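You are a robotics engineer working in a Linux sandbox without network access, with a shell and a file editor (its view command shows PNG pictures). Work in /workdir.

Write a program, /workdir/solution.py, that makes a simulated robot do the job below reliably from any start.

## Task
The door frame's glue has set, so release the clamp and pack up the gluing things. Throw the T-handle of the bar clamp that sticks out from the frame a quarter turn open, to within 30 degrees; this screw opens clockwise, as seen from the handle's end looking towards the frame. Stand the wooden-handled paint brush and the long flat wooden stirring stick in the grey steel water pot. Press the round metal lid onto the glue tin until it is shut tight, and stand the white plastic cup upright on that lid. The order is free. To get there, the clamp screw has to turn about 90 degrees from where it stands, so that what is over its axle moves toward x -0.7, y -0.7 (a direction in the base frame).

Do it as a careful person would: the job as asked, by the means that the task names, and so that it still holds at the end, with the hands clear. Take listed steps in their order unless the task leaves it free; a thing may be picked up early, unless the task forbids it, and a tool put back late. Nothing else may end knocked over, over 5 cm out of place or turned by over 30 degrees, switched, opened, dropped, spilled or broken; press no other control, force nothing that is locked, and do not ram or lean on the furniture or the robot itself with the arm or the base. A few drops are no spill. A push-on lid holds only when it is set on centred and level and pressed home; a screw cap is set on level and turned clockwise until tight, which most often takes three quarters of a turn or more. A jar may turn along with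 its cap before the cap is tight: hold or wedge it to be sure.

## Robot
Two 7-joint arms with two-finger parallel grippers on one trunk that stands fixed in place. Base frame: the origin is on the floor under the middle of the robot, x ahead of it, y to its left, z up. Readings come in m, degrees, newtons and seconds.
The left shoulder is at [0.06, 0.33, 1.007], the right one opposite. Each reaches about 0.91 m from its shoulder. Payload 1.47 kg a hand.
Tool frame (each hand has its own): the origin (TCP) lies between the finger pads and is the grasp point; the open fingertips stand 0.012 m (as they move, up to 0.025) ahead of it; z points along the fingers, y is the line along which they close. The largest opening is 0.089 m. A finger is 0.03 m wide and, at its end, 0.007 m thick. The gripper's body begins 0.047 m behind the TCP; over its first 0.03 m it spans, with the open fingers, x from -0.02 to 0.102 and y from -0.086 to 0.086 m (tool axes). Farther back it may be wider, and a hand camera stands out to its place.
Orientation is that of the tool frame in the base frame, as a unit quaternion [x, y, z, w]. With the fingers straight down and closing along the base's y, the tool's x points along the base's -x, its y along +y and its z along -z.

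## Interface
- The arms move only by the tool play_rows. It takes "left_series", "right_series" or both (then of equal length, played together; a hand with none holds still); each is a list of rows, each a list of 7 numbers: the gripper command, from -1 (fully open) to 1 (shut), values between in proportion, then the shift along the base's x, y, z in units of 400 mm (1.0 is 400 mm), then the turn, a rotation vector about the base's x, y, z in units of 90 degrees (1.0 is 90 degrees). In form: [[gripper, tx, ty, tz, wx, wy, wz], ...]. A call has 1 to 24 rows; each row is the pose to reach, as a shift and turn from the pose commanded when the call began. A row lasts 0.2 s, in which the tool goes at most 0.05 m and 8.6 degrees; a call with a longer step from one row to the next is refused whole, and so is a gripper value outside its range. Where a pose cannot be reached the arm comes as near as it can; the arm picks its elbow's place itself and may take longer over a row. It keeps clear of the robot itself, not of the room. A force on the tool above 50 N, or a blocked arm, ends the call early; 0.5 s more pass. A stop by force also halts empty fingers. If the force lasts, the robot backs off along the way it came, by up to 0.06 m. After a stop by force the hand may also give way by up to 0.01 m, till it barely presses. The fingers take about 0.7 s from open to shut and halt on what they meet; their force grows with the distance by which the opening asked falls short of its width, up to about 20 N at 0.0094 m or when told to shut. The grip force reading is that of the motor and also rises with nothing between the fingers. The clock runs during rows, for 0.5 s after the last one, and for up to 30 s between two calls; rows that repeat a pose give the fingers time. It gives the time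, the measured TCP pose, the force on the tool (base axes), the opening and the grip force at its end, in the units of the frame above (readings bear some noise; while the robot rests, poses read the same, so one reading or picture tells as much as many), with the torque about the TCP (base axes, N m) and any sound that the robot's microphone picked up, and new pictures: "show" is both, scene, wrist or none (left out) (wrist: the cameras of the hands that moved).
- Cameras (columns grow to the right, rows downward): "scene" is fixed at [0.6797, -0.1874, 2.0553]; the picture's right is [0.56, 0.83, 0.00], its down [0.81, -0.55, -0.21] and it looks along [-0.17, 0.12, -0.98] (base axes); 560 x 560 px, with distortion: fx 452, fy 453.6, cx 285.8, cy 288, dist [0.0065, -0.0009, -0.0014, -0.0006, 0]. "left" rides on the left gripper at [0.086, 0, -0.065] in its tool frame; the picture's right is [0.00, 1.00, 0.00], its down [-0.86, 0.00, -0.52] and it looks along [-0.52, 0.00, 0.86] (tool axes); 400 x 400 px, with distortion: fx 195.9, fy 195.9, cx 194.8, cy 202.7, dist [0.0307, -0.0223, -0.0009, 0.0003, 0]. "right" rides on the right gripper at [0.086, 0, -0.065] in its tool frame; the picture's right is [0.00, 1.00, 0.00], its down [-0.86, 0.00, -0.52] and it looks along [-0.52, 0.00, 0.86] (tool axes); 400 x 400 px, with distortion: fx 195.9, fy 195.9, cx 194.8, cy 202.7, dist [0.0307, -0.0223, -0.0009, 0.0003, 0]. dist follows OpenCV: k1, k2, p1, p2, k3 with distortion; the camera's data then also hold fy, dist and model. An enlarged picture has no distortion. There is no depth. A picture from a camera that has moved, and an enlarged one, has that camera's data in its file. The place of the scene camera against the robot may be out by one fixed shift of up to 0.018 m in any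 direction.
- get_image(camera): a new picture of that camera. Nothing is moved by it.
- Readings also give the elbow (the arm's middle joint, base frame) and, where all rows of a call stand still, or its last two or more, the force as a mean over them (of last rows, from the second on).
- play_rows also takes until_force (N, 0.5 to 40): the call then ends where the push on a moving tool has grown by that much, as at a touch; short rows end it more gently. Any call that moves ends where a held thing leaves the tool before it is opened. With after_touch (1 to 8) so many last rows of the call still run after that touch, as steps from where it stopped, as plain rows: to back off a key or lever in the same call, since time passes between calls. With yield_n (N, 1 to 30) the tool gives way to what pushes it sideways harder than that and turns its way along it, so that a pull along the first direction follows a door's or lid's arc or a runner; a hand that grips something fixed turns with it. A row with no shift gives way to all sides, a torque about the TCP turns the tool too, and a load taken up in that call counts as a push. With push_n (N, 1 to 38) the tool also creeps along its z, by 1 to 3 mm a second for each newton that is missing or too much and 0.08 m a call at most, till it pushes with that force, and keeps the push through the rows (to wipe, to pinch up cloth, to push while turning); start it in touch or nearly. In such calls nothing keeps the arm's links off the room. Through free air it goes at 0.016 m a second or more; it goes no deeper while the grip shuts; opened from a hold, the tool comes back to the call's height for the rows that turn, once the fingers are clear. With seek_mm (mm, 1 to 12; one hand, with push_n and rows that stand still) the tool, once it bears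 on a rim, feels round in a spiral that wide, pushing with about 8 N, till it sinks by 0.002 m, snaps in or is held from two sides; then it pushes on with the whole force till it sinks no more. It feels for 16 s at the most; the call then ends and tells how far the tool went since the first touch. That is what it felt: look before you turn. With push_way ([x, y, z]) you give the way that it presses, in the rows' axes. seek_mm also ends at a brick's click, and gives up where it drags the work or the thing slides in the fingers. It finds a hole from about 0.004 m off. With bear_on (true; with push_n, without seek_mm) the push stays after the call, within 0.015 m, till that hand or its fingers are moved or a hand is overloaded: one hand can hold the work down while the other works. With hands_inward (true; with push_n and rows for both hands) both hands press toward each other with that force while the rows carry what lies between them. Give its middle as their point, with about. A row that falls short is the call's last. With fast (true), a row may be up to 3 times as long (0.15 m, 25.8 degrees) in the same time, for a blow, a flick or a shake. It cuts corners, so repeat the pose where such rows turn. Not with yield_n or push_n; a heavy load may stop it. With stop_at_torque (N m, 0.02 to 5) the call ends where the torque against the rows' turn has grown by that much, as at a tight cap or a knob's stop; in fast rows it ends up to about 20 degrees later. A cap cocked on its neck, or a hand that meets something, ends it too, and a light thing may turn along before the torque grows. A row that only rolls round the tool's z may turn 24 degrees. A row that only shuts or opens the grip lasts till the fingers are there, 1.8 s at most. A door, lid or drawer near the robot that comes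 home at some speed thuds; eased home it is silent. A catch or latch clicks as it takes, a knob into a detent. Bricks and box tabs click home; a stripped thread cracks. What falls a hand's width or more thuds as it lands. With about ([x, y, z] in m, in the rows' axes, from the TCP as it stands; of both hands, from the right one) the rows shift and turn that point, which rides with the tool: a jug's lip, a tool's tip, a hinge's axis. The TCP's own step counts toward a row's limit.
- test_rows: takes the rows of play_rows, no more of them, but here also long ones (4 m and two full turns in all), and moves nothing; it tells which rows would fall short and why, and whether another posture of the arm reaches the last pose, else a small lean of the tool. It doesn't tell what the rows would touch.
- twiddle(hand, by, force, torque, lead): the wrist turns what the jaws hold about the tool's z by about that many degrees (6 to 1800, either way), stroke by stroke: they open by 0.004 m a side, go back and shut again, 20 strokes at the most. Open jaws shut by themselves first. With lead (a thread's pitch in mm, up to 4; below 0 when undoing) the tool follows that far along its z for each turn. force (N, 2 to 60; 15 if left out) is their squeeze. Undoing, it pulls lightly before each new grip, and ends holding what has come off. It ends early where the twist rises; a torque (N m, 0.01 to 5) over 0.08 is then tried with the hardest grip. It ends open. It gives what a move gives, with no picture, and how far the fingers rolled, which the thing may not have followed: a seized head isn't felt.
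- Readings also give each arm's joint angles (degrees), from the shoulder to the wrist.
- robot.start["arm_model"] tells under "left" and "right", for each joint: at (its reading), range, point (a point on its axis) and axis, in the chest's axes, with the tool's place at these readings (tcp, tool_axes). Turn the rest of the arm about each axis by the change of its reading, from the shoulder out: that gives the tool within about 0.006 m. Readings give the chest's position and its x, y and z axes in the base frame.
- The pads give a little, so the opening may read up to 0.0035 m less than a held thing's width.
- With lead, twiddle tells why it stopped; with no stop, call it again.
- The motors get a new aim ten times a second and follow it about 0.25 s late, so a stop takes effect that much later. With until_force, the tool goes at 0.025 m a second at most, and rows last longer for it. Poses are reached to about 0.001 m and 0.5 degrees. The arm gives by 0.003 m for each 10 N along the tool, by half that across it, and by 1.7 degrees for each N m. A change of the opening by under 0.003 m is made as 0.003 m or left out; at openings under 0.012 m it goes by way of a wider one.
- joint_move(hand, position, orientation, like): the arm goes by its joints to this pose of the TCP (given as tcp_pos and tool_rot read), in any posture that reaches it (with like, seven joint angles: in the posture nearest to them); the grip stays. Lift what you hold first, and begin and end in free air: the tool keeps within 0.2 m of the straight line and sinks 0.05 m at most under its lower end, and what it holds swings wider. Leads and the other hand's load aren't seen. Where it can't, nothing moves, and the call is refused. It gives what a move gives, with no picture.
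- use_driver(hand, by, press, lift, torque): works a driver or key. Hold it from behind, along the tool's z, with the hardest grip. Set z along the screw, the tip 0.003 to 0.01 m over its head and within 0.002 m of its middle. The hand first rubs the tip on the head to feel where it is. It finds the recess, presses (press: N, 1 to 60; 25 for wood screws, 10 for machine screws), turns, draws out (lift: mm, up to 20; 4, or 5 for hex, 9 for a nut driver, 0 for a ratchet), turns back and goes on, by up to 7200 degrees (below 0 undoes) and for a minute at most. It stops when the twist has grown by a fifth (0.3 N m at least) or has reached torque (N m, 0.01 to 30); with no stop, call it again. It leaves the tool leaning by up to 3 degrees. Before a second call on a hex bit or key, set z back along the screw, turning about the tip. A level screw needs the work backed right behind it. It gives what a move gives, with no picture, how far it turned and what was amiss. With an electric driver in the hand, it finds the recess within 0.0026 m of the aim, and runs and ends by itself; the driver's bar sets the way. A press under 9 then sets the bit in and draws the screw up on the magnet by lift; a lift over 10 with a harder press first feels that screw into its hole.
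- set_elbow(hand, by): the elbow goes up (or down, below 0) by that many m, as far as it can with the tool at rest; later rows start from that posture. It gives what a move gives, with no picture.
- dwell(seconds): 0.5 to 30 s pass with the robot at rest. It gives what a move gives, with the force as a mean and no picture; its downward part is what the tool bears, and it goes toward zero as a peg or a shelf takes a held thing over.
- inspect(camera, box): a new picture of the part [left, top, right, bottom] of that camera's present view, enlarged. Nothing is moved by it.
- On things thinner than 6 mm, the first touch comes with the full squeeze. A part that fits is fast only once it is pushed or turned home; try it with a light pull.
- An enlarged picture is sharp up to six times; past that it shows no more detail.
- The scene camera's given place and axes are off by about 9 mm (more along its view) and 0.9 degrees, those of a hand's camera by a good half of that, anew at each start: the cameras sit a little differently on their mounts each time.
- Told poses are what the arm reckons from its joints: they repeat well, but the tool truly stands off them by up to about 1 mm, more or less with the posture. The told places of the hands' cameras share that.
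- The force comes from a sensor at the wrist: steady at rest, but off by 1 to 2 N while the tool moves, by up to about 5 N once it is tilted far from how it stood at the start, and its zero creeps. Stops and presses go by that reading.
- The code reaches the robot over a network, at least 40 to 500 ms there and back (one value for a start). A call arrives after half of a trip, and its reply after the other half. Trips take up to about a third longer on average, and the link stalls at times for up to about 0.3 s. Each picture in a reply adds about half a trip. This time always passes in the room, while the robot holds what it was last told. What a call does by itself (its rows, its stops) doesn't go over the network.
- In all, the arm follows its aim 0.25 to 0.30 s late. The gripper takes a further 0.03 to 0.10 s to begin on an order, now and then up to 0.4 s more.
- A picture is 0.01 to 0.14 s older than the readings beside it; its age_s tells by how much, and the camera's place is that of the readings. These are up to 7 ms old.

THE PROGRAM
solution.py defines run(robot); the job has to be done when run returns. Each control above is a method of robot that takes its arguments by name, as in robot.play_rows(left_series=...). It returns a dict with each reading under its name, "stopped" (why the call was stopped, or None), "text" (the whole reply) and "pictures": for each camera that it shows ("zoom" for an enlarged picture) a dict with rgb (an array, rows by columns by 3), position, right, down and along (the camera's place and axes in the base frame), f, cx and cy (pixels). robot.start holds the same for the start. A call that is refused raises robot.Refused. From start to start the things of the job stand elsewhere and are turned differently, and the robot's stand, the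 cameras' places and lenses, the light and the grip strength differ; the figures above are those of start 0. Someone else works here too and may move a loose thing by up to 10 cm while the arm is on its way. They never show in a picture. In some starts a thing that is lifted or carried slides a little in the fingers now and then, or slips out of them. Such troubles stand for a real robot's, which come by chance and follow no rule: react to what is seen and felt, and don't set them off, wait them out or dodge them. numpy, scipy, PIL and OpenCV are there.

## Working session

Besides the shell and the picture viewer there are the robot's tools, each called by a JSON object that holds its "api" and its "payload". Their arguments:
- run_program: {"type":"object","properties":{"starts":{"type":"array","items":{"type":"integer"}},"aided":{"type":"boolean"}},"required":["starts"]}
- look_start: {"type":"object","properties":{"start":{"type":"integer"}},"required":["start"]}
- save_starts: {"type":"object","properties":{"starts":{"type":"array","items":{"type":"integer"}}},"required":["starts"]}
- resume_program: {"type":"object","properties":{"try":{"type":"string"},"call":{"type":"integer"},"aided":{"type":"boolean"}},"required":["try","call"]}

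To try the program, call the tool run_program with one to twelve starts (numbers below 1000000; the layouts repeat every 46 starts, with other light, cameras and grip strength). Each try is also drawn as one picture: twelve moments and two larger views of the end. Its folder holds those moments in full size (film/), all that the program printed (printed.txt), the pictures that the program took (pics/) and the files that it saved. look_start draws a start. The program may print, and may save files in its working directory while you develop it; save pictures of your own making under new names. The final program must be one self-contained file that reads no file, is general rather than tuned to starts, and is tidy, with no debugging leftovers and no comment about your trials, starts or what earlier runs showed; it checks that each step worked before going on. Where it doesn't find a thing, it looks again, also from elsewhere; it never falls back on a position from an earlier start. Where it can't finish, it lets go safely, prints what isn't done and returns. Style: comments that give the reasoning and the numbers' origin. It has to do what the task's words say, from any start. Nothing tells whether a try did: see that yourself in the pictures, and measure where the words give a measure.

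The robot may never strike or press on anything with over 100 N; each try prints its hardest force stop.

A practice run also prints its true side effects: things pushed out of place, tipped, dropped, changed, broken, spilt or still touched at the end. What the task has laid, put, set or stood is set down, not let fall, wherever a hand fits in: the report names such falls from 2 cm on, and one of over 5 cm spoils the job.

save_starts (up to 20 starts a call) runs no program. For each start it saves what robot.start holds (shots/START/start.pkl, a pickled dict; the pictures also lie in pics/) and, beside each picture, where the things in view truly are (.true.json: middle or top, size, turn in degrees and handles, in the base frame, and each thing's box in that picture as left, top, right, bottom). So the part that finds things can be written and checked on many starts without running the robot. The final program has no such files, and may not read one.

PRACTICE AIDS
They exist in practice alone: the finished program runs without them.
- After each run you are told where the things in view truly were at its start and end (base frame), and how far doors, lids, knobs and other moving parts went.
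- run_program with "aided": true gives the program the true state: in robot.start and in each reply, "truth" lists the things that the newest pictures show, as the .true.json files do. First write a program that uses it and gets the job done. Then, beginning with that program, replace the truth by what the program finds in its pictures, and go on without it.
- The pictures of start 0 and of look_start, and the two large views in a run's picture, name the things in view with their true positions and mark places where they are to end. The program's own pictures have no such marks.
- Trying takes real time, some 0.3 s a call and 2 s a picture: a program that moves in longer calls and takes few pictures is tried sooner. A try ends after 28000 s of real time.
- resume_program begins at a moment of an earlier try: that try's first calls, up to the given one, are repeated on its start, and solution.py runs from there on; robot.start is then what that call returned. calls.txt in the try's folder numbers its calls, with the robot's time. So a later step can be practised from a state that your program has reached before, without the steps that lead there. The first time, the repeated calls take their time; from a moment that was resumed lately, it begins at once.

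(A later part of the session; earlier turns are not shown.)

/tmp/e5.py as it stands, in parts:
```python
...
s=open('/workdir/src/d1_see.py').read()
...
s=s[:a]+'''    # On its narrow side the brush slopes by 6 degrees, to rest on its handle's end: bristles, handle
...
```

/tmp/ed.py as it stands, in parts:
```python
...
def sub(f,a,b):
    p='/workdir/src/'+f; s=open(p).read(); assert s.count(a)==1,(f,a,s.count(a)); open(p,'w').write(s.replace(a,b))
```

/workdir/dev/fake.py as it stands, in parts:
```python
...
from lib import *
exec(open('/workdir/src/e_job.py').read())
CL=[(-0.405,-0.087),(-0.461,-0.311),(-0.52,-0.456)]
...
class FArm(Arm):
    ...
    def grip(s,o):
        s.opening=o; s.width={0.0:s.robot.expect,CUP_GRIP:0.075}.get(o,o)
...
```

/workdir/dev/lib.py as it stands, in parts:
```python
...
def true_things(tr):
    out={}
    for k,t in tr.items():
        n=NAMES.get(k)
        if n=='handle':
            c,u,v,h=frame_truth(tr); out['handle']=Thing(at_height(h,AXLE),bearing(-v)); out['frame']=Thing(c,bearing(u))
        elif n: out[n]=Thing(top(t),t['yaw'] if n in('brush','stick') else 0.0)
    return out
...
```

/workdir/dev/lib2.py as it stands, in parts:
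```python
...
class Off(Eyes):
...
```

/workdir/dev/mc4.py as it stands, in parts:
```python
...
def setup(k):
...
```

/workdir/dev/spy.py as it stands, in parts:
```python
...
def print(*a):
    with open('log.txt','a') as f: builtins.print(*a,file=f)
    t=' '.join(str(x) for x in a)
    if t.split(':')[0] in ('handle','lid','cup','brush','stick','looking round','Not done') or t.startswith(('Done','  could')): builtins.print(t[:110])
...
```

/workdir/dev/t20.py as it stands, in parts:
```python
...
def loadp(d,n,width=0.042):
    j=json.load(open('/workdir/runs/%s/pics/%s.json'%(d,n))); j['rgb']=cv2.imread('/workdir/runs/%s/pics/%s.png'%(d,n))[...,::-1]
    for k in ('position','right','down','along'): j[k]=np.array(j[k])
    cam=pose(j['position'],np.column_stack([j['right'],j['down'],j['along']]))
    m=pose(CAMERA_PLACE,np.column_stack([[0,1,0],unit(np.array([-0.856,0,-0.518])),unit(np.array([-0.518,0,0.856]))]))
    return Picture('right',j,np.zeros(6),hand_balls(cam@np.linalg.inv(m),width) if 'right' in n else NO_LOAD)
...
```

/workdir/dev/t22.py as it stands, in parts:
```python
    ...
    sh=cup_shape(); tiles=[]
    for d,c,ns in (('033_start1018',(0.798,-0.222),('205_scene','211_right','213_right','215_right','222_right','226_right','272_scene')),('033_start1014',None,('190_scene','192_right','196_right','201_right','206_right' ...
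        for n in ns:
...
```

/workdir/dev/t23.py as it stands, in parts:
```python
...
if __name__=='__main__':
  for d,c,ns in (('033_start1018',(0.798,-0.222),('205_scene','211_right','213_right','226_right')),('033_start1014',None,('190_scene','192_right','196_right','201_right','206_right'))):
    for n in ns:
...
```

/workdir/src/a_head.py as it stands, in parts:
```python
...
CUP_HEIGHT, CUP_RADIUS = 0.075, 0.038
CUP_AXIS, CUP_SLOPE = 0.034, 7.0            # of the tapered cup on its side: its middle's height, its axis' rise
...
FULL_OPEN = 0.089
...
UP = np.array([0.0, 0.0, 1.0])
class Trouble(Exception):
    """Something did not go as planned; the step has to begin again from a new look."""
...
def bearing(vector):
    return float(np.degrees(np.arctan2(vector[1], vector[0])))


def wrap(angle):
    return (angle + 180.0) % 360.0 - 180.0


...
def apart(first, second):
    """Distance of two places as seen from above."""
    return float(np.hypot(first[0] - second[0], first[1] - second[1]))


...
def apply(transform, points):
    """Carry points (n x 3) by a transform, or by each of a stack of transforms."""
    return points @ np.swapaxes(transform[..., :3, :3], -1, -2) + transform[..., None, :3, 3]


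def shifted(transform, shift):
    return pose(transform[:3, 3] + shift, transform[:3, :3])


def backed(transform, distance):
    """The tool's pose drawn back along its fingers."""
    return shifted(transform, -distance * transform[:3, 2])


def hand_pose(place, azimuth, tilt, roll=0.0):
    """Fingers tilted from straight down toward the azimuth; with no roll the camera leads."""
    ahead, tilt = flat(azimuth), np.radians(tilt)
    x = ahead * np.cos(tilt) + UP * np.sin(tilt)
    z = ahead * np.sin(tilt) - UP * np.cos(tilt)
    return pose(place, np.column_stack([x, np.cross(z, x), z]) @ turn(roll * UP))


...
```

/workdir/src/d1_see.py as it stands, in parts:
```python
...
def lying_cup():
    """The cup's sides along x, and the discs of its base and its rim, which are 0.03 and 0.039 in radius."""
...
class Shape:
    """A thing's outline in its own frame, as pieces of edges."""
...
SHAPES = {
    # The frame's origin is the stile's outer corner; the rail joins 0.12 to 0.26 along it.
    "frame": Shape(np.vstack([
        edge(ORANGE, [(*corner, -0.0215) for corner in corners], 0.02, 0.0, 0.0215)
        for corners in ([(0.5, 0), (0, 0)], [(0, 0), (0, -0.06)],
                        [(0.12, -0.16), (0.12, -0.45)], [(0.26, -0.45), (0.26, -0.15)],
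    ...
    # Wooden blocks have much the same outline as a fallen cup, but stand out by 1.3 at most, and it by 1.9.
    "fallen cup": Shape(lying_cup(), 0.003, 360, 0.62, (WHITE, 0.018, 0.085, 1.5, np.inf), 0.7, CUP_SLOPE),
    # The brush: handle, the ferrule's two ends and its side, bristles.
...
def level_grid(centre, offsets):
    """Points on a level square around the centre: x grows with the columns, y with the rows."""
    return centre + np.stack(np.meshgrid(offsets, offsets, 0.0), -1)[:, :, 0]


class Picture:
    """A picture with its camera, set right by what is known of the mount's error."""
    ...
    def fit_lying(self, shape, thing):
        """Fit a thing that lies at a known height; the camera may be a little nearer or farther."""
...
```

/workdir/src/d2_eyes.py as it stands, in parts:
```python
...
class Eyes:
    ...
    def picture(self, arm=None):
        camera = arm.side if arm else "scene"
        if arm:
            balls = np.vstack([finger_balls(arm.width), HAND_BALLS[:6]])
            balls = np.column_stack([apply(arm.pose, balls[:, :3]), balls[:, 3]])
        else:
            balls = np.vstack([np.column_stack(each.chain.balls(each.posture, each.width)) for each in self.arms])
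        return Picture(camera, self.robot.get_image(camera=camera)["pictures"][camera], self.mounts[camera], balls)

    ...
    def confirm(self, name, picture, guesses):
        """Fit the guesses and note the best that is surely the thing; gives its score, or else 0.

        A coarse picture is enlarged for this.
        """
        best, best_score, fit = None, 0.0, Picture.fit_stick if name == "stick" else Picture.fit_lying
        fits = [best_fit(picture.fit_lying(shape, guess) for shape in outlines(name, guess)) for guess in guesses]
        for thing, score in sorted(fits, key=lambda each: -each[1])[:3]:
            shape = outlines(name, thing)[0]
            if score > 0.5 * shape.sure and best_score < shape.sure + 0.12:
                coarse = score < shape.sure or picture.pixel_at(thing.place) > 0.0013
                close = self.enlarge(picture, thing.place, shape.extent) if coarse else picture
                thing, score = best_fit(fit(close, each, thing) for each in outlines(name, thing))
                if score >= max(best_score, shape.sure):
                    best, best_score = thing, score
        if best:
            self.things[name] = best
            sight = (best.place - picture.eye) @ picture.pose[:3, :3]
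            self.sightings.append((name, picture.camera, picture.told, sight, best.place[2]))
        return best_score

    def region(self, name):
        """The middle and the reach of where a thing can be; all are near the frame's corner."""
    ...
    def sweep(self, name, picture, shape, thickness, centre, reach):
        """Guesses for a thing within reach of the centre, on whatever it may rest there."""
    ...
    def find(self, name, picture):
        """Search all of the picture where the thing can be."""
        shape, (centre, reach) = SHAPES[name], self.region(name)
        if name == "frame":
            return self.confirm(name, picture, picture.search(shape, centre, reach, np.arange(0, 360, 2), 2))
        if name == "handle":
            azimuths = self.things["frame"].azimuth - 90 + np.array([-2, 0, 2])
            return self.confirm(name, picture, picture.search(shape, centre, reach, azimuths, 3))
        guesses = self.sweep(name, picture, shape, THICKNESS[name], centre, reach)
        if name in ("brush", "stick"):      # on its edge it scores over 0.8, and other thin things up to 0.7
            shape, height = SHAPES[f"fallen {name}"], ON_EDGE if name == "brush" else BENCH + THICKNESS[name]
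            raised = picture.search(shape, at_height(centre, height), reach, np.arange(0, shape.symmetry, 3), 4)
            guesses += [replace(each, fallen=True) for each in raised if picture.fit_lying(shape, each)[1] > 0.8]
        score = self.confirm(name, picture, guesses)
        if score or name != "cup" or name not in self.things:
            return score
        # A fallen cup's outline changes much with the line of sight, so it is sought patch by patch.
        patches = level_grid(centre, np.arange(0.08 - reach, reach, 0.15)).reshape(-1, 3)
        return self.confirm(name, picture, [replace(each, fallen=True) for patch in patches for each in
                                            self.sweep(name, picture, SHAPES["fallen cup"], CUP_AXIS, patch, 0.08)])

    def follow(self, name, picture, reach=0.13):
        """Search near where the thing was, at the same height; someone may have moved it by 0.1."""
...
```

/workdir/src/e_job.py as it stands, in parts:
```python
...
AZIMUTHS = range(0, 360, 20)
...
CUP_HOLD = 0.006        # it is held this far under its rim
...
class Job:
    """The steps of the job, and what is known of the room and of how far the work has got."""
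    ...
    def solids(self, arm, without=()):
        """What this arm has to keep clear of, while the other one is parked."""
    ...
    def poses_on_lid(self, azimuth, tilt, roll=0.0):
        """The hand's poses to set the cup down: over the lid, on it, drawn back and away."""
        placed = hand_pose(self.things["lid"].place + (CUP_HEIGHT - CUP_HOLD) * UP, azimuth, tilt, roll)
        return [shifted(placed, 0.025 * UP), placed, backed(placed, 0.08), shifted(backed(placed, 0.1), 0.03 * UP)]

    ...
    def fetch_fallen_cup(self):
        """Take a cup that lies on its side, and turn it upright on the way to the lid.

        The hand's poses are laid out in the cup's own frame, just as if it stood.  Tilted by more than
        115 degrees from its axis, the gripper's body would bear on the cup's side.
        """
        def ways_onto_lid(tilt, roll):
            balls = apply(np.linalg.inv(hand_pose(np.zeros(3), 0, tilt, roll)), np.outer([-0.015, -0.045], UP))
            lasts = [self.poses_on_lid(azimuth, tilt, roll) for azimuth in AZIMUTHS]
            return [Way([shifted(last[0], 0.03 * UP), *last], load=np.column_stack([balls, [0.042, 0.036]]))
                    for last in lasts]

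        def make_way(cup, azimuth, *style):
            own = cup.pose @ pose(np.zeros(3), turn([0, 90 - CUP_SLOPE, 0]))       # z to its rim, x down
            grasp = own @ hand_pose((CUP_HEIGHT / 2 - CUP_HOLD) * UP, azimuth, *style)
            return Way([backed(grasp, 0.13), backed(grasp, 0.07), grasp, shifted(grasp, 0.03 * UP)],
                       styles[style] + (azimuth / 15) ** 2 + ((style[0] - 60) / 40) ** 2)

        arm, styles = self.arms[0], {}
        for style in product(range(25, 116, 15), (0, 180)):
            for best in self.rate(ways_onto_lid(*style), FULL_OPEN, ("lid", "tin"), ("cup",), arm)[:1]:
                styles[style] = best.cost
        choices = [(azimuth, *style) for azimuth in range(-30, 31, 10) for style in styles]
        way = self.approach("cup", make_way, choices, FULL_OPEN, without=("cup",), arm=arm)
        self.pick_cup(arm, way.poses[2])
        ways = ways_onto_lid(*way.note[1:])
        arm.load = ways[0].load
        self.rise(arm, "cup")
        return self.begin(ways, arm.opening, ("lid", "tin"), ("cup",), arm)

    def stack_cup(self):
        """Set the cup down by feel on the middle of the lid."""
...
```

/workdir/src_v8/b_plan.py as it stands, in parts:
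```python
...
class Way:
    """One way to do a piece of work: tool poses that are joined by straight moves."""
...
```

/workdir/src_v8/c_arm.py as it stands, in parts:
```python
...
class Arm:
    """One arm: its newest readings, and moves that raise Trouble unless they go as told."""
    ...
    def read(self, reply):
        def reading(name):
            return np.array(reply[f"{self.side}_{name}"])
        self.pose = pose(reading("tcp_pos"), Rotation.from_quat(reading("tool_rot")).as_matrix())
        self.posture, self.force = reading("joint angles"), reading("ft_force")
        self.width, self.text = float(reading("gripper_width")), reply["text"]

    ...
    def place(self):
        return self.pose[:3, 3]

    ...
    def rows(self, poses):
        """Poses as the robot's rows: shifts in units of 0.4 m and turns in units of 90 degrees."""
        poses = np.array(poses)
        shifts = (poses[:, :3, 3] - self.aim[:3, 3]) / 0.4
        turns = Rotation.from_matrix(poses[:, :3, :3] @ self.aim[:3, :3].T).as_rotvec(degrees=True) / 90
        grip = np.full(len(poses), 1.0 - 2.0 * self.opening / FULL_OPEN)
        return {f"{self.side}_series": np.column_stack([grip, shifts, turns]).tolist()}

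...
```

```bash
cd /workdir; cat > /tmp/e2.py <<'EOF'
exec(open('/tmp/ed.py').read())
sub('e_job.py','''        placed = hand_pose(self.things["lid"].place + (CUP_HEIGHT - CUP_HOLD) * UP, azimuth, tilt, roll)
''','''        placed = hand_pose(self.things["lid"].place + (CUP_HEIGHT - CUP_HOLD) * UP, azimuth, tilt, roll)
''')
EOF
cat > dev/why4.py <<'EOF'
from mc4 import *
def why(k):
    j,new,gap=setup(k); arm=j.arms[0]; names=list(j.solids(arm)); out=[]
    for n in [['stile','rail'],['stick'],['brush'],['bench'],['tin','lid','pot'],[x for x in names if 'clutter' in x],names]:
        j,new,gap=setup(k); so=j.solids
        j.solids=lambda a,without=(),so=so,n=n: {x:v for x,v in so(a,without).items() if x not in n}
        try: j.stack_cup(); out.append(n[0] if len(n)<8 else 'ALL')
        except Trouble as e: pass
    fr=j.things['frame']
    return k,'r%.2f az%d gap%.0f'%(apart(new.place,arm.chain.shoulder),wrap(new.azimuth-bearing(new.place-arm.chain.shoulder)),1000*gap),'rel frame az %d'%wrap(new.azimuth-fr.azimuth),out,j.log[:2]
from multiprocessing import Pool
with Pool(2) as p:
    for r in p.imap(why,[int(a) for a in sys.argv[1:]]): print(*r)
EOF
cd dev; OMP_NUM_THREADS=1 python3 why4.py $(grep FAIL /tmp/mc4.txt | cut -d' ' -f1)
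```

```text
1 r0.65 az-153 gap21 rel frame az 170 ['tin', 'ALL'] ['r:1.0(0.0,70,180)', 'r:0.3']
4 r0.71 az-174 gap43 rel frame az 152 ['tin', 'ALL'] ['r:1.0(0.0,55,180)', 'r:0.4']
14 r0.64 az-89 gap11 rel frame az -119 ['bench', 'tin', 'ALL'] ['r:1.2(0.0,70,180)', 'r:0.4']
19 r0.90 az72 gap11 rel frame az 27 [] []
23 r0.87 az-107 gap47 rel frame az -153 [] []
24 r0.72 az-10 gap6 rel frame az -46 ['stile', 'bench', 'ALL'] ['r:2.2(0.0,100,0.0)', 'r:0.6']
31 r0.84 az-9 gap32 rel frame az -53 [] []
32 r0.64 az32 gap0 rel frame az 0 ['stile', 'ALL'] ['r:1.6(0.0,85,0.0)', 'r:0.5']
33 r0.85 az-31 gap14 rel frame az -74 [] []
34 r0.49 az-139 gap2 rel frame az 179 ['stile', 'bench', 'ALL'] ['r:0.7(0.0,70,180)', 'r:0.3']
36 r0.69 az49 gap0 rel frame az 19 ['stile', 'ALL'] ['r:2.0(-10,85,0.0)', 'r:0.5']
37 r0.49 az-110 gap7 rel frame az -153 ['tin', 'ALL'] ['r:0.9(0.0,55,0.0)', 'r:0.4']
48 r0.45 az34 gap11 rel frame az -10 ['stile', 'bench', 'tin', 'ALL'] ['r:0.8(0.0,55,0.0)', 'r:0.5']
50 r0.68 az-147 gap24 rel frame az 177 ['tin', 'ALL'] ['r:1.1(0.0,70,180)', 'r:0.3']
54 r0.59 az152 gap4 rel frame az 119 ['tin', 'ALL'] ['r:1.0(0.0,70,180)', 'r:0.3']
63 r0.84 az-118 gap36 rel frame az -162 ['bench', 'ALL'] ['r:5.7(30,55,180)', 'r:0.5']
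86 r0.72 az79 gap8 rel frame az 50 ['stile', 'ALL'] ['r:2.1(-10,85,180)', 'r:0.4']
```

```bash
cd /workdir; cat > /tmp/e2.py <<'EOF'
exec(open('/tmp/ed.py').read())
sub('e_job.py','''        The hand's poses are laid out in the cup's own frame, just as if it stood.  Tilted by more than
        115 degrees from its axis, the gripper's body would bear on the cup's side.
        """
        def ways_onto_lid(tilt, roll):
            balls = apply(np.linalg.inv(hand_pose(np.zeros(3), 0, tilt, roll)), np.outer([-0.015, -0.045], UP))
            lasts = [self.poses_on_lid(azimuth, tilt, roll) for azimuth in AZIMUTHS]
            return [Way([shifted(last[0], 0.03 * UP), *last], load=np.column_stack([balls, [0.042, 0.036]]))
                    for last in lasts]
''','''        The hand's poses are laid out in the cup's own frame, just as if it stood.  They stop 8 mm short
        of its axis, so that the lower finger of a rolled hand clears the bench.  Tilted by more than
        115 degrees from the axis, the gripper's body would bear on the cup's side.
        """
        def ways_onto_lid(*style):
            held = np.linalg.inv(backed(hand_pose(np.zeros(3), 0, *style), short))
            load = np.column_stack([apply(held, np.outer([-0.015, -0.045], UP)), [0.042, 0.036]])
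            lasts = [[backed(each, short) for each in self.poses_on_lid(azimuth, *style)] for azimuth in AZIMUTHS]
            return [Way([shifted(last[0], 0.03 * UP), *last], load=load) for last in lasts]
''')
sub('e_job.py','''            grasp = own @ hand_pose((CUP_HEIGHT / 2 - CUP_HOLD) * UP, azimuth, *style)
''','''            grasp = backed(own @ hand_pose((CUP_HEIGHT / 2 - CUP_HOLD) * UP, azimuth, *style), short)
''')
sub('e_job.py','''        arm, styles = self.arms[0], {}
        for style in product(range(25''','''        arm, styles, short = self.arms[0], {}, 0.008
        for style in product(range(25''')
sub('e_job.py','''((style[0] - 60) / 40) ** 2)''','''((style[0] - 65) / 40) ** 2)''')
EOF
python3 /tmp/e2.py; cd dev; OMP_NUM_THREADS=1 python3 mc4.py 0 92 > /tmp/mc4.txt; grep -c ok /tmp/mc4.txt; grep FAIL /tmp/mc4.txt
cat > t24.py <<'EOF'
from t20 import *
import time
for d,L,ns in (('033_start1018',1018,('205_scene','211_right','213_right','215_right','222_right','226_right','272_scene')),('033_start1014',1014,('190_scene','192_right','196_right','201_right','206_right'))):
    for n in ns:
        e=Off(); e.things=true_things(load(L%46)[1]); p=loadp(d,n,0.089); t=time.time(); s=e.find('cup',p); c=e.things['cup']
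        print(d,n,'%.1fs'%(time.time()-t),round(s,2),c.place,round(c.azimuth),c.fallen,'follow',round(e.follow('cup',p),2))
def one(s):
    st,tr=load(s); e=Off(); e.things=true_things(tr); true=e.things['cup']; out=[]; sh=SHAPES['fallen cup']; centre,reach=e.region('cup')
    for cam in('scene','right'):
        p=Picture(cam,st['pictures'][cam],np.zeros(6))
        for patch in level_grid(centre, np.arange(0.08 - reach, reach, 0.15)).reshape(-1, 3):
            for g in e.sweep('cup',p,sh,CUP_AXIS,patch,0.08):
                x,sc=p.fit_lying(sh,g)
                if sc>0.45 and apart(x.place,true.place)>0.08: out.append((s,cam,x.place.round(2),round(sc,2)))
    return out
with Pool(2) as P_:
    for o in P_.map(one,range(46)):
        for r in o: print(*r)
EOF
OMP_NUM_THREADS=1 python3 t24.py 2>&1 | tail -40
```

```text
81
4 FAIL no way within reach r0.71 az-174 gap43 1s 
19 FAIL no way within reach r0.90 az72 gap11 1s 
23 FAIL no way within reach r0.87 az-107 gap47 1s 
31 FAIL no way within reach r0.84 az-9 gap32 1s 
32 FAIL no way within reach r0.64 az32 gap0 1s 
33 FAIL no way within reach r0.85 az-31 gap14 1s 
36 FAIL no way within reach r0.69 az49 gap0 1s 
37 FAIL no way within reach r0.49 az-110 gap7 1s 
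50 FAIL no way within reach r0.68 az-147 gap24 1s 
54 FAIL no way within reach r0.59 az152 gap4 1s 
86 FAIL no way within reach r0.72 az79 gap8 1s 
033_start1018 205_scene 4.2s 0.94 [ 0.789 -0.225  0.834] 348 True follow 0.94
033_start1018 211_right 3.9s 0.94 [ 0.802 -0.22   0.834] 348 True follow 0.95
033_start1018 213_right 3.9s 0.97 [ 0.803 -0.221  0.834] 347 True follow 0.97
033_start1018 215_right 3.9s 0.81 [ 0.802 -0.221  0.834] 347 True follow 0.8
033_start1018 222_right 4.0s 0.99 [ 0.803 -0.221  0.834] 347 True follow 0.99
033_start1018 226_right 4.1s 0.0 [ 0.781 -0.168  0.875] 0 False follow 0.0
033_start1018 272_scene 4.0s 1.0 [ 0.789 -0.225  0.834] 347 True follow 1.0
033_start1014 190_scene 4.3s 0.73 [ 0.396 -0.799  0.834] 189 True follow 0.71
033_start1014 192_right 4.2s 0.92 [ 0.412 -0.81   0.834] 189 True follow 0.92
033_start1014 196_right 0.4s 0.71 [ 0.116 -0.528  0.875] 0 False follow 0.71
033_start1014 201_right 4.3s 0.92 [ 0.413 -0.81   0.834] 190 True follow 0.92
033_start1014 206_right 4.3s 0.81 [ 0.414 -0.815  0.834] 195 True follow 0.81
0 right [ 0.6  -0.16  0.98] 0.46
5 right [ 0.72 -0.68  0.83] 0.47
5 right [ 0.65 -0.16  0.88] 0.56
5 right [ 0.65 -0.16  0.88] 0.53
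6 right [ 0.65 -0.32  0.83] 0.5
8 right [ 0.56 -0.27  0.98] 0.6
8 right [ 0.66 -0.11  0.83] 0.55
9 right [ 0.77 -0.46  0.83] 0.45
9 right [ 0.61 -0.23  0.98] 0.46
16 right [ 0.67 -0.32  0.98] 0.46
16 right [ 0.66 -0.29  0.98] 0.51
17 scene [ 0.32 -0.33  0.83] 0.46
18 scene [ 0.36 -0.45  0.83] 0.45
19 scene [ 0.31 -0.33  0.83] 0.53
24 right [ 0.91 -0.75  0.83] 0.55
26 scene [ 0.25 -0.44  0.83] 0.46
29 right [ 0.97 -0.83  0.83] 0.49
33 scene [ 0.55 -0.71  0.83] 0.68
33 right [ 0.62 -0.08  0.88] 0.52
37 right [ 0.63 -0.08  0.88] 0.49
38 right [ 0.72 -0.06  0.83] 0.49
41 right [ 0.6  -0.22  0.98] 0.53
41 right [ 0.6  -0.22  0.98] 0.55
41 right [ 0.61 -0.18  0.98] 0.48
43 right [ 0.98 -0.84  0.83] 0.47
43 right [ 0.62 -0.07  0.88] 0.47
43 right [ 0.57 -0.22  0.98] 0.48
```

```bash
cd /workdir; cat > /tmp/e2.py <<'EOF'
exec(open('/tmp/ed.py').read())
sub('d1_see.py','Shape(lying_cup(), 0.003, 360, 0.62,','Shape(lying_cup(), 0.003, 360, 0.7,')
sub('d2_eyes.py','''        best, best_score, fit = None, 0.0, Picture.fit_stick if name == "stick" else Picture.fit_lying
''','''        best, best_score, fit = None, 0.0, Picture.fit_stick if name == "stick" else Picture.fit_lying
        if name == "cup" and "pot" in self.things:      # seen at a slant, the pot's rim can pass for the cup's
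            guesses = [guess for guess in guesses if apart(guess.place, self.things["pot"].place) > 0.05]
''')
EOF
python3 /tmp/e2.py
cat > dev/dropcup.py <<'EOF'

# dev only: lets the carried cup fall now and then, to see where it lands and whether it is stood up again
_left=[4]; _now=[None]; _rng=[None]
_pickc=Job.pick_cup
def _pc(s,arm,grasp):
    if _rng[0] is None: _rng[0]=np.random.default_rng(int(abs(s.things['pot'].place[0])*1e5))
    fallen=s.things['cup'].fallen; _pickc(s,arm,grasp); print('picked fallen' if fallen else 'picked upright','w',arm.width)
    if _left[0]>0 and not fallen: _now[0]=[int(_rng[0].integers(2,14))]
Job.pick_cup=_pc
_play=Arm.play
def _pl(s,poses,retries=3,**o):
    if _now[0] and s.taken and not o:
        k=min(_now[0][0],len(poses)-4); _now[0]=None; _left[0]-=1; rows=s.rows(poses[:k+3]); key=s.side+'_series'
        for r in rows[key][k:]: r[0]=-1.0
        rep=s.robot.play_rows(**rows); s.read(rep); s.aim=s.pose
        t=s.taken; s.taken=None; s.grip(FULL_OPEN); s.robot.dwell(seconds=1.0); s.robot.get_image(camera='scene'); s.taken=t
        tr=s.robot.raw.get('glue cup')
        print('DROP cup row',k,'hand',s.place.round(2),'->',tr['centre'],tr['tilt'],tr['yaw'])
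        raise Trouble('test drop')
    return _play(s,poses,retries,**o)
Arm.play=_pl
_init4=Job.__init__
def _j4(s,robot): _init4(s,robot); s.done.add('handle')
Job.__init__=_j4
def _end(s,name): raise SystemExit
Job.stand_in_pot=_end
_run4=run
def run(robot):
    try: _run4(robot)
    except SystemExit: pass
EOF
python3 dev/build.py dev/spy.py dev/dropcup.py
```

```text
(no output)
```

{"api": "run_program", "payload": {"starts": [1018,1014,400,401,402,403,404,405,406,407,408,409], "aided": true}}

```text
start 1018: the program ran to its end; ended at 210 s after 200 calls; force stops 0; side effects: glue cup tipped; glue cup was dropped, not set down; picture: runs/034_start1018/film.png
truly, at the start (base frame, m): clamp screw middle [0.495, 0.322, 0.824], turned to -0.0 degrees (shut -5400.0, open 1980.0); paint brush middle [0.652, -0.297, 0.808], turned -115.0 degrees; brush water pot middle [0.466, -0.373, 0.847], turned 121.0 degrees; glue tin middle [0.537, -0.212, 0.869], turned 45.0 degrees; stirring stick middle [0.861, -0.395, 0.804], turned -69.0 degrees; glue cup middle [0.781, -0.168, 0.838], turned 123.0 degrees; tin lid middle [0.665, -0.085, 0.847], turned 45.0 degrees; tape measure middle [0.354, -0.396, 0.833], turned 85.0 degrees
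truly, at the end (base frame, m): clamp screw middle [0.495, 0.322, 0.824], turned to -0.0 degrees (shut -5400.0, open 1980.0); paint brush middle [0.652, -0.297, 0.808], turned -115.0 degrees; brush water pot middle [0.466, -0.373, 0.847], turned 121.0 degrees; glue tin middle [0.537, -0.212, 0.869], turned 45.0 degrees; stirring stick middle [0.861, -0.395, 0.804], turned -69.0 degrees; glue cup middle [0.795, -0.14, 0.838], turned 50.0 degrees; tin lid middle [0.537, -0.212, 0.938], turned 44.0 degrees; wooden mallet middle [0.587, -0.799, 0.83], turned 120.0 degrees; red pencil middle [0.463, -0.58, 0.803], turned 115.0 degrees; tape measure middle [0.354, -0.396, 0.833], turned 85.0 degrees
truly, parts that move: clamp screw turns from -5400 (shut) to 1980 (open) degrees: -0 at the start, -0 to -0 on the way, -0 at the end; clamp jaw slides from -60 (shut) to 22 (open) mm: -0 at the start, -0 to -0 on the way, -0 at the end
cup: test drop

start 1014: the program ran to its end; ended at 228 s after 202 calls; force stops 0; side effects: none; picture: runs/034_start1014/film.png
truly, at the start (base frame, m): clamp screw middle [0.627, -0.172, 0.824], turned to -0.0 degrees (shut -5400.0, open 1980.0); paint brush middle [0.171, -0.775, 0.808], turned -26.0 degrees; brush water pot middle [0.12, -0.543, 0.847], turned -24.0 degrees; glue tin middle [0.284, -0.523, 0.869], turned -36.0 degrees; stirring stick middle [0.37, -0.8, 0.804], turned 90.0 degrees; glue cup middle [0.499, -0.873, 0.838], turned 10.0 degrees; tin lid middle [0.46, -0.58, 0.847], turned 0.0 degrees
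truly, at the end (base frame, m): clamp screw middle [0.627, -0.172, 0.824], turned to -0.0 degrees (shut -5400.0, open 1980.0); paint brush middle [0.171, -0.775, 0.808], turned -26.0 degrees; brush water pot middle [0.12, -0.543, 0.847], turned -24.0 degrees; glue tin middle [0.284, -0.523, 0.869], turned -36.0 degrees; stirring stick middle [0.37, -0.8, 0.804], turned 90.0 degrees; glue cup middle [0.286, -0.522, 0.98], turned 96.0 degrees; tin lid middle [0.284, -0.523, 0.938], turned -21.0 degrees; tape measure middle [0.02, -0.58, 0.833], turned 40.0 degrees; cotton rag middle [-0.198, -0.638, 0.801], its own corners [[-0.297, -0.773, 0.801], [-0.063, -0.729, 0.801], [-0.103, -0.511, 0.801], [-0.336, -0.555, 0.801]], 100% lying open; red pencil middle [-0.033, -0.787, 0.803], turned 70.0 degrees
truly, parts that move: clamp screw turns from -5400 (shut) to 1980 (open) degrees: -0 at the start, -0 to -0 on the way, -0 at the end; clamp jaw slides from -60 (shut) to 22 (open) mm: -0 at the start, -0 to -0 on the way, -0 at the end
cup: test drop

start 400: the program ran to its end; ended at 313 s after 235 calls; force stops 0; side effects: none; picture: runs/034_start400/film.png
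truly, at the start (base frame, m): clamp screw middle [0.495, 0.322, 0.824], turned to -0.0 degrees (shut -5400.0, open 1980.0); paint brush middle [0.503, -0.173, 0.808], turned -2.0 degrees; brush water pot middle [0.514, -0.418, 0.847], turned -96.0 degrees; glue tin middle [0.65, -0.284, 0.869], turned -121.0 degrees; stirring stick middle [0.813, -0.444, 0.804], turned -69.0 degrees; glue cup middle [0.812, -0.193, 0.838], turned 78.0 degrees; tin lid middle [0.665, -0.085, 0.847], turned 45.0 degrees; tape measure middle [0.354, -0.396, 0.833], turned 85.0 degrees
truly, at the end (base frame, m): clamp screw middle [0.495, 0.322, 0.824], turned to -0.0 degrees (shut -5400.0, open 1980.0); paint brush middle [0.503, -0.173, 0.808], turned -2.0 degrees; brush water pot middle [0.514, -0.418, 0.847], turned -96.0 degrees; glue tin middle [0.65, -0.284, 0.869], turned -121.0 degrees; stirring stick middle [0.813, -0.444, 0.804], turned -69.0 degrees; glue cup middle [0.649, -0.283, 0.98], turned -29.0 degrees; tin lid middle [0.65, -0.284, 0.938], turned 46.0 degrees
truly, parts that move: clamp screw turns from -5400 (shut) to 1980 (open) degrees: -0 at the start, -0 to -0 on the way, -0 at the end; clamp jaw slides from -60 (shut) to 22 (open) mm: -0 at the start, -0 to -0 on the way, -0 at the end
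cup: test drop
cup: test drop

start 401: the program ran to its end; ended at 308 s after 228 calls; force stops 0; side effects: none; picture: runs/034_start401/film.png
truly, at the start (base frame, m): clamp screw middle [0.495, 0.322, 0.824], turned to -0.0 degrees (shut -5400.0, open 1980.0); paint brush middle [0.658, -0.401, 0.808], turned -73.0 degrees; brush water pot middle [0.498, -0.46, 0.847], turned 178.0 degrees; glue tin middle [0.478, -0.173, 0.869], turned 146.0 degrees; stirring stick middle [0.735, -0.287, 0.804], turned 125.0 degrees; glue cup middle [0.87, -0.284, 0.838], turned -42.0 degrees; tin lid middle [0.665, -0.085, 0.847], turned 45.0 degrees; tape measure middle [0.354, -0.396, 0.833], turned 85.0 degrees
truly, at the end (base frame, m): clamp screw middle [0.495, 0.322, 0.824], turned to -0.0 degrees (shut -5400.0, open 1980.0); paint brush middle [0.658, -0.401, 0.808], turned -73.0 degrees; brush water pot middle [0.498, -0.46, 0.847], turned 178.0 degrees; glue tin middle [0.478, -0.172, 0.869], turned 146.0 degrees; stirring stick middle [0.735, -0.287, 0.804], turned 125.0 degrees; glue cup middle [0.477, -0.174, 0.98], turned 174.0 degrees; tin lid middle [0.478, -0.172, 0.938], turned 46.0 degrees
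truly, parts that move: clamp screw turns from -5400 (shut) to 1980 (open) degrees: -0 at the start, -0 to -0 on the way, -0 at the end; clamp jaw slides from -60 (shut) to 22 (open) mm: -0 at the start, -0 to -0 on the way, -0 at the end
cup: test drop
cup: test drop

start 402: the program ran to its end; ended at 248 s after 215 calls; force stops 0; side effects: none; picture: runs/034_start402/film.png
truly, at the start (base frame, m): clamp screw middle [0.577, -0.172, 0.824], turned to -0.0 degrees (shut -5400.0, open 1980.0); paint brush middle [0.15, -0.71, 0.808], turned 90.0 degrees; brush water pot middle [0.067, -0.778, 0.847], turned 80.0 degrees; glue tin middle [0.279, -0.587, 0.869], turned 5.0 degrees; stirring stick middle [0.278, -0.929, 0.804], turned 34.0 degrees; glue cup middle [0.437, -0.722, 0.838], turned 38.0 degrees; tin lid middle [0.41, -0.58, 0.847], turned 0.0 degrees; clamp jaw middle [0.576, -0.433, 0.784], slid to -0.0 (shut -0.06, open 0.022)
truly, at the end (base frame, m): clamp screw middle [0.577, -0.172, 0.824], turned to -0.0 degrees (shut -5400.0, open 1980.0); paint brush middle [0.15, -0.71, 0.808], turned 90.0 degrees; brush water pot middle [0.067, -0.778, 0.847], turned 80.0 degrees; glue tin middle [0.279, -0.587, 0.869], turned 5.0 degrees; stirring stick middle [0.278, -0.929, 0.804], turned 34.0 degrees; glue cup middle [0.285, -0.587, 0.98], turned 28.0 degrees; tin lid middle [0.279, -0.587, 0.938], turned -23.0 degrees; tape measure middle [-0.03, -0.58, 0.833], turned 40.0 degrees; red pencil middle [-0.083, -0.787, 0.803], turned 70.0 degrees; cotton rag middle [-0.248, -0.638, 0.801], its own corners [[-0.347, -0.773, 0.801], [-0.113, -0.729, 0.801], [-0.153, -0.511, 0.801], [-0.386, -0.555, 0.801]], 100% lying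 open
truly, parts that move: clamp screw turns from -5400 (shut) to 1980 (open) degrees: -0 at the start, -0 to -0 on the way, -0 at the end; clamp jaw slides from -60 (shut) to 22 (open) mm: -0 at the start, -0 to -0 on the way, -0 at the end
cup: test drop
cup: the cup is not where it was

start 403: the program ran to its end; ended at 254 s after 207 calls; force stops 0; side effects: none; picture: runs/034_start403/film.png
truly, at the start (base frame, m): clamp screw middle [0.46, 0.286, 0.824], turned to -0.0 degrees (shut -5400.0, open 1980.0); paint brush middle [0.597, -0.43, 0.808], turned 84.0 degrees; brush water pot middle [0.367, -0.31, 0.847], turned -106.0 degrees; glue tin middle [0.504, -0.213, 0.869], turned 50.0 degrees; stirring stick middle [0.721, -0.34, 0.804], turned 135.0 degrees; glue cup middle [0.821, -0.305, 0.838], turned 135.0 degrees; tin lid middle [0.629, -0.12, 0.847], turned 45.0 degrees; tape measure middle [0.318, -0.431, 0.833], turned 85.0 degrees; clamp jaw middle [0.643, 0.101, 0.784], slid to -0.0 (shut -0.06, open 0.022)
truly, at the end (base frame, m): clamp screw middle [0.46, 0.286, 0.824], turned to -0.0 degrees (shut -5400.0, open 1980.0); paint brush middle [0.597, -0.43, 0.808], turned 84.0 degrees; brush water pot middle [0.367, -0.31, 0.847], turned -106.0 degrees; glue tin middle [0.504, -0.213, 0.869], turned 50.0 degrees; stirring stick middle [0.721, -0.34, 0.804], turned 135.0 degrees; glue cup middle [0.497, -0.205, 0.98], turned 157.0 degrees; tin lid middle [0.504, -0.213, 0.938], turned 45.0 degrees; cotton rag middle [0.204, -0.627, 0.801], its own corners [[0.231, -0.792, 0.801], [0.364, -0.595, 0.801], [0.182, -0.469, 0.801], [0.049, -0.666, 0.801]], 100% lying open
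truly, parts that move: clamp screw turns from -5400 (shut) to 1980 (open) degrees: -0 at the start, -0 to -0 on the way, -0 at the end; clamp jaw slides from -60 (shut) to 22 (open) mm: -0 at the start, -0 to -0 on the way, -0 at the end
cup: test drop

start 404: the program ran to its end; ended at 248 s after 196 calls; force stops 0; side effects: none; picture: runs/034_start404/film.png
truly, at the start (base frame, m): clamp screw middle [0.495, 0.322, 0.824], turned to -0.0 degrees (shut -5400.0, open 1980.0); paint brush middle [0.626, -0.296, 0.808], turned 25.0 degrees; brush water pot middle [0.513, -0.505, 0.847], turned -29.0 degrees; glue tin middle [0.486, -0.166, 0.869], turned -32.0 degrees; stirring stick middle [0.831, -0.366, 0.804], turned 92.0 degrees; glue cup middle [0.774, -0.154, 0.838], turned 63.0 degrees; tin lid middle [0.665, -0.085, 0.847], turned 45.0 degrees; tape measure middle [0.354, -0.396, 0.833], turned 85.0 degrees
truly, at the end (base frame, m): clamp screw middle [0.495, 0.322, 0.824], turned to -0.0 degrees (shut -5400.0, open 1980.0); paint brush middle [0.626, -0.296, 0.808], turned 25.0 degrees; brush water pot middle [0.513, -0.505, 0.847], turned -29.0 degrees; glue tin middle [0.486, -0.166, 0.869], turned -32.0 degrees; stirring stick middle [0.831, -0.367, 0.804], turned 92.0 degrees; glue cup middle [0.484, -0.164, 0.98], turned -169.0 degrees; tin lid middle [0.486, -0.166, 0.938], turned 42.0 degrees
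truly, parts that move: clamp screw turns from -5400 (shut) to 1980 (open) degrees: -0 at the start, -0 to -0 on the way, -0 at the end; clamp jaw slides from -60 (shut) to 22 (open) mm: -0 at the start, -0 to -0 on the way, -0 at the end
cup: test drop

start 405: the program ran to its end; ended at 250 s after 201 calls; force stops 0; side effects: none; picture: runs/034_start405/film.png
truly, at the start (base frame, m): clamp screw middle [0.495, 0.322, 0.824], turned to -0.0 degrees (shut -5400.0, open 1980.0); paint brush middle [0.676, -0.405, 0.808], turned -124.0 degrees; brush water pot middle [0.497, -0.468, 0.847], turned 116.0 degrees; glue tin middle [0.442, -0.303, 0.869], turned -158.0 degrees; stirring stick middle [0.786, -0.438, 0.804], turned -145.0 degrees; glue cup middle [0.843, -0.226, 0.838], turned -18.0 degrees; tin lid middle [0.665, -0.085, 0.847], turned 45.0 degrees; tape measure middle [0.354, -0.396, 0.833], turned 85.0 degrees; clamp jaw middle [0.678, 0.137, 0.784], slid to -0.0 (shut -0.06, open 0.022); red pencil middle [0.463, -0.58, 0.803], turned 115.0 degrees
truly, at the end (base frame, m): clamp screw middle [0.495, 0.322, 0.824], turned to -0.0 degrees (shut -5400.0, open 1980.0); paint brush middle [0.676, -0.405, 0.808], turned -124.0 degrees; brush water pot middle [0.497, -0.468, 0.847], turned 116.0 degrees; glue tin middle [0.442, -0.303, 0.869], turned -158.0 degrees; stirring stick middle [0.786, -0.438, 0.804], turned -145.0 degrees; glue cup middle [0.441, -0.304, 0.98], turned 171.0 degrees; tin lid middle [0.442, -0.303, 0.938], turned 40.0 degrees
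truly, parts that move: clamp screw turns from -5400 (shut) to 1980 (open) degrees: -0 at the start, -0 to -0 on the way, -0 at the end; clamp jaw slides from -60 (shut) to 22 (open) mm: -0 at the start, -0 to -0 on the way, -0 at the end
cup: test drop

start 406: the program ran to its end; ended at 294 s after 217 calls; force stops 0; side effects: none; picture: runs/034_start406/film.png
truly, at the start (base frame, m): clamp screw middle [0.495, 0.322, 0.824], turned to -0.0 degrees (shut -5400.0, open 1980.0); paint brush middle [0.614, -0.448, 0.808], turned -145.0 degrees; brush water pot middle [0.489, -0.402, 0.847], turned -156.0 degrees; glue tin middle [0.554, -0.184, 0.869], turned 40.0 degrees; stirring stick middle [0.848, -0.498, 0.804], turned 34.0 degrees; glue cup middle [0.696, -0.234, 0.838], turned 173.0 degrees; tin lid middle [0.665, -0.085, 0.847], turned 45.0 degrees; tape measure middle [0.354, -0.396, 0.833], turned 85.0 degrees
truly, at the end (base frame, m): clamp screw middle [0.495, 0.322, 0.824], turned to -0.0 degrees (shut -5400.0, open 1980.0); paint brush middle [0.614, -0.448, 0.808], turned -145.0 degrees; brush water pot middle [0.489, -0.402, 0.847], turned -156.0 degrees; glue tin middle [0.554, -0.184, 0.869], turned 40.0 degrees; stirring stick middle [0.848, -0.498, 0.804], turned 34.0 degrees; glue cup middle [0.554, -0.181, 0.98], turned -49.0 degrees; tin lid middle [0.554, -0.184, 0.938], turned 44.0 degrees
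truly, parts that move: clamp screw turns from -5400 (shut) to 1980 (open) degrees: -0 at the start, -0 to -0 on the way, -0 at the end; clamp jaw slides from -60 (shut) to 22 (open) mm: -0 at the start, -0 to -0 on the way, -0 at the end
cup: test drop
cup: the cup is not where it was

start 407: the program ran to its end; ended at 386 s after 271 calls; force stops 0; side effects: glue cup tipped; glue cup was dropped, not set down; glue cup was let fall 11 cm into its place; picture: runs/034_start407/film.png
truly, at the start (base frame, m): clamp screw middle [0.46, 0.286, 0.824], turned to -0.0 degrees (shut -5400.0, open 1980.0); paint brush middle [0.539, -0.482, 0.808], turned 108.0 degrees; brush water pot middle [0.381, -0.311, 0.847], turned -82.0 degrees; glue tin middle [0.473, -0.223, 0.869], turned 130.0 degrees; stirring stick middle [0.693, -0.431, 0.804], turned 147.0 degrees; glue cup middle [0.811, -0.319, 0.838], turned -17.0 degrees; tin lid middle [0.629, -0.12, 0.847], turned 45.0 degrees; tape measure middle [0.318, -0.431, 0.833], turned 85.0 degrees; red pencil middle [0.427, -0.615, 0.803], turned 115.0 degrees
truly, at the end (base frame, m): clamp screw middle [0.46, 0.286, 0.824], turned to -0.0 degrees (shut -5400.0, open 1980.0); paint brush middle [0.539, -0.482, 0.808], turned 108.0 degrees; brush water pot middle [0.381, -0.311, 0.847], turned -82.0 degrees; glue tin middle [0.474, -0.223, 0.869], turned 130.0 degrees; stirring stick middle [0.693, -0.431, 0.804], turned 147.0 degrees; glue cup middle [0.818, -0.247, 0.834], turned -113.0 degrees; tin lid middle [0.474, -0.223, 0.938], turned 41.0 degrees; cotton rag middle [0.204, -0.627, 0.801], its own corners [[0.231, -0.792, 0.801], [0.364, -0.595, 0.801], [0.182, -0.469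, 0.801], [0.049, -0.666, 0.801]], 100% lying open
truly, parts that move: clamp screw turns from -5400 (shut) to 1980 (open) degrees: -0 at the start, -0 to -0 on the way, -0 at the end; clamp jaw slides from -60 (shut) to 22 (open) mm: -0 at the start, -0 to -0 on the way, -0 at the end
cup: test drop
cup: test drop
cup: no way within reach
cup: no way within reach
cup: no way within reach
cup: no way within reach
cup: no way within reach
cup: no way within reach
cup: no way within reach
cup: no way within reach
cup: no way within reach
cup: no way within reach

start 408: the program ran to its end; ended at 242 s after 207 calls; force stops 0; side effects: none; picture: runs/034_start408/film.png
truly, at the start (base frame, m): clamp screw middle [0.495, 0.322, 0.824], turned to -0.0 degrees (shut -5400.0, open 1980.0); paint brush middle [0.655, -0.456, 0.808], turned 169.0 degrees; brush water pot middle [0.411, -0.275, 0.847], turned -134.0 degrees; glue tin middle [0.523, -0.198, 0.869], turned 51.0 degrees; stirring stick middle [0.751, -0.321, 0.804], turned -47.0 degrees; glue cup middle [0.784, -0.183, 0.838], turned -24.0 degrees; tin lid middle [0.665, -0.085, 0.847], turned 45.0 degrees; tape measure middle [0.354, -0.396, 0.833], turned 85.0 degrees
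truly, at the end (base frame, m): clamp screw middle [0.495, 0.322, 0.824], turned to -0.0 degrees (shut -5400.0, open 1980.0); paint brush middle [0.655, -0.456, 0.808], turned 169.0 degrees; brush water pot middle [0.411, -0.275, 0.847], turned -134.0 degrees; glue tin middle [0.523, -0.198, 0.869], turned 51.0 degrees; stirring stick middle [0.751, -0.321, 0.804], turned -47.0 degrees; glue cup middle [0.521, -0.2, 0.98], turned 21.0 degrees; tin lid middle [0.523, -0.198, 0.938], turned 44.0 degrees
truly, parts that move: clamp screw turns from -5400 (shut) to 1980 (open) degrees: -0 at the start, -0 to -0 on the way, -0 at the end; clamp jaw slides from -60 (shut) to 22 (open) mm: -0 at the start, -0 to -0 on the way, -0 at the end
cup: test drop

start 409: the program ran to its end; ended at 333 s after 212 calls; force stops 0; side effects: none; picture: runs/034_start409/film.png
truly, at the start (base frame, m): clamp screw middle [0.495, 0.322, 0.824], turned to -0.0 degrees (shut -5400.0, open 1980.0); paint brush middle [0.682, -0.464, 0.808], turned 69.0 degrees; brush water pot middle [0.467, -0.324, 0.847], turned -90.0 degrees; glue tin middle [0.572, -0.18, 0.869], turned -51.0 degrees; stirring stick middle [0.81, -0.343, 0.804], turned 135.0 degrees; glue cup middle [0.806, -0.195, 0.838], turned -48.0 degrees; tin lid middle [0.665, -0.085, 0.847], turned 45.0 degrees; tape measure middle [0.354, -0.396, 0.833], turned 85.0 degrees
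truly, at the end (base frame, m): clamp screw middle [0.495, 0.322, 0.824], turned to -0.0 degrees (shut -5400.0, open 1980.0); paint brush middle [0.682, -0.464, 0.808], turned 69.0 degrees; brush water pot middle [0.467, -0.324, 0.847], turned -90.0 degrees; glue tin middle [0.572, -0.18, 0.869], turned -51.0 degrees; stirring stick middle [0.81, -0.343, 0.804], turned 135.0 degrees; glue cup middle [0.575, -0.177, 0.98], turned -112.0 degrees; tin lid middle [0.572, -0.18, 0.938], turned 43.0 degrees
truly, parts that move: clamp screw turns from -5400 (shut) to 1980 (open) degrees: -0 at the start, -0 to -0 on the way, -0 at the end; clamp jaw slides from -60 (shut) to 22 (open) mm: -0 at the start, -0 to -0 on the way, -0 at the end
cup: test drop
```

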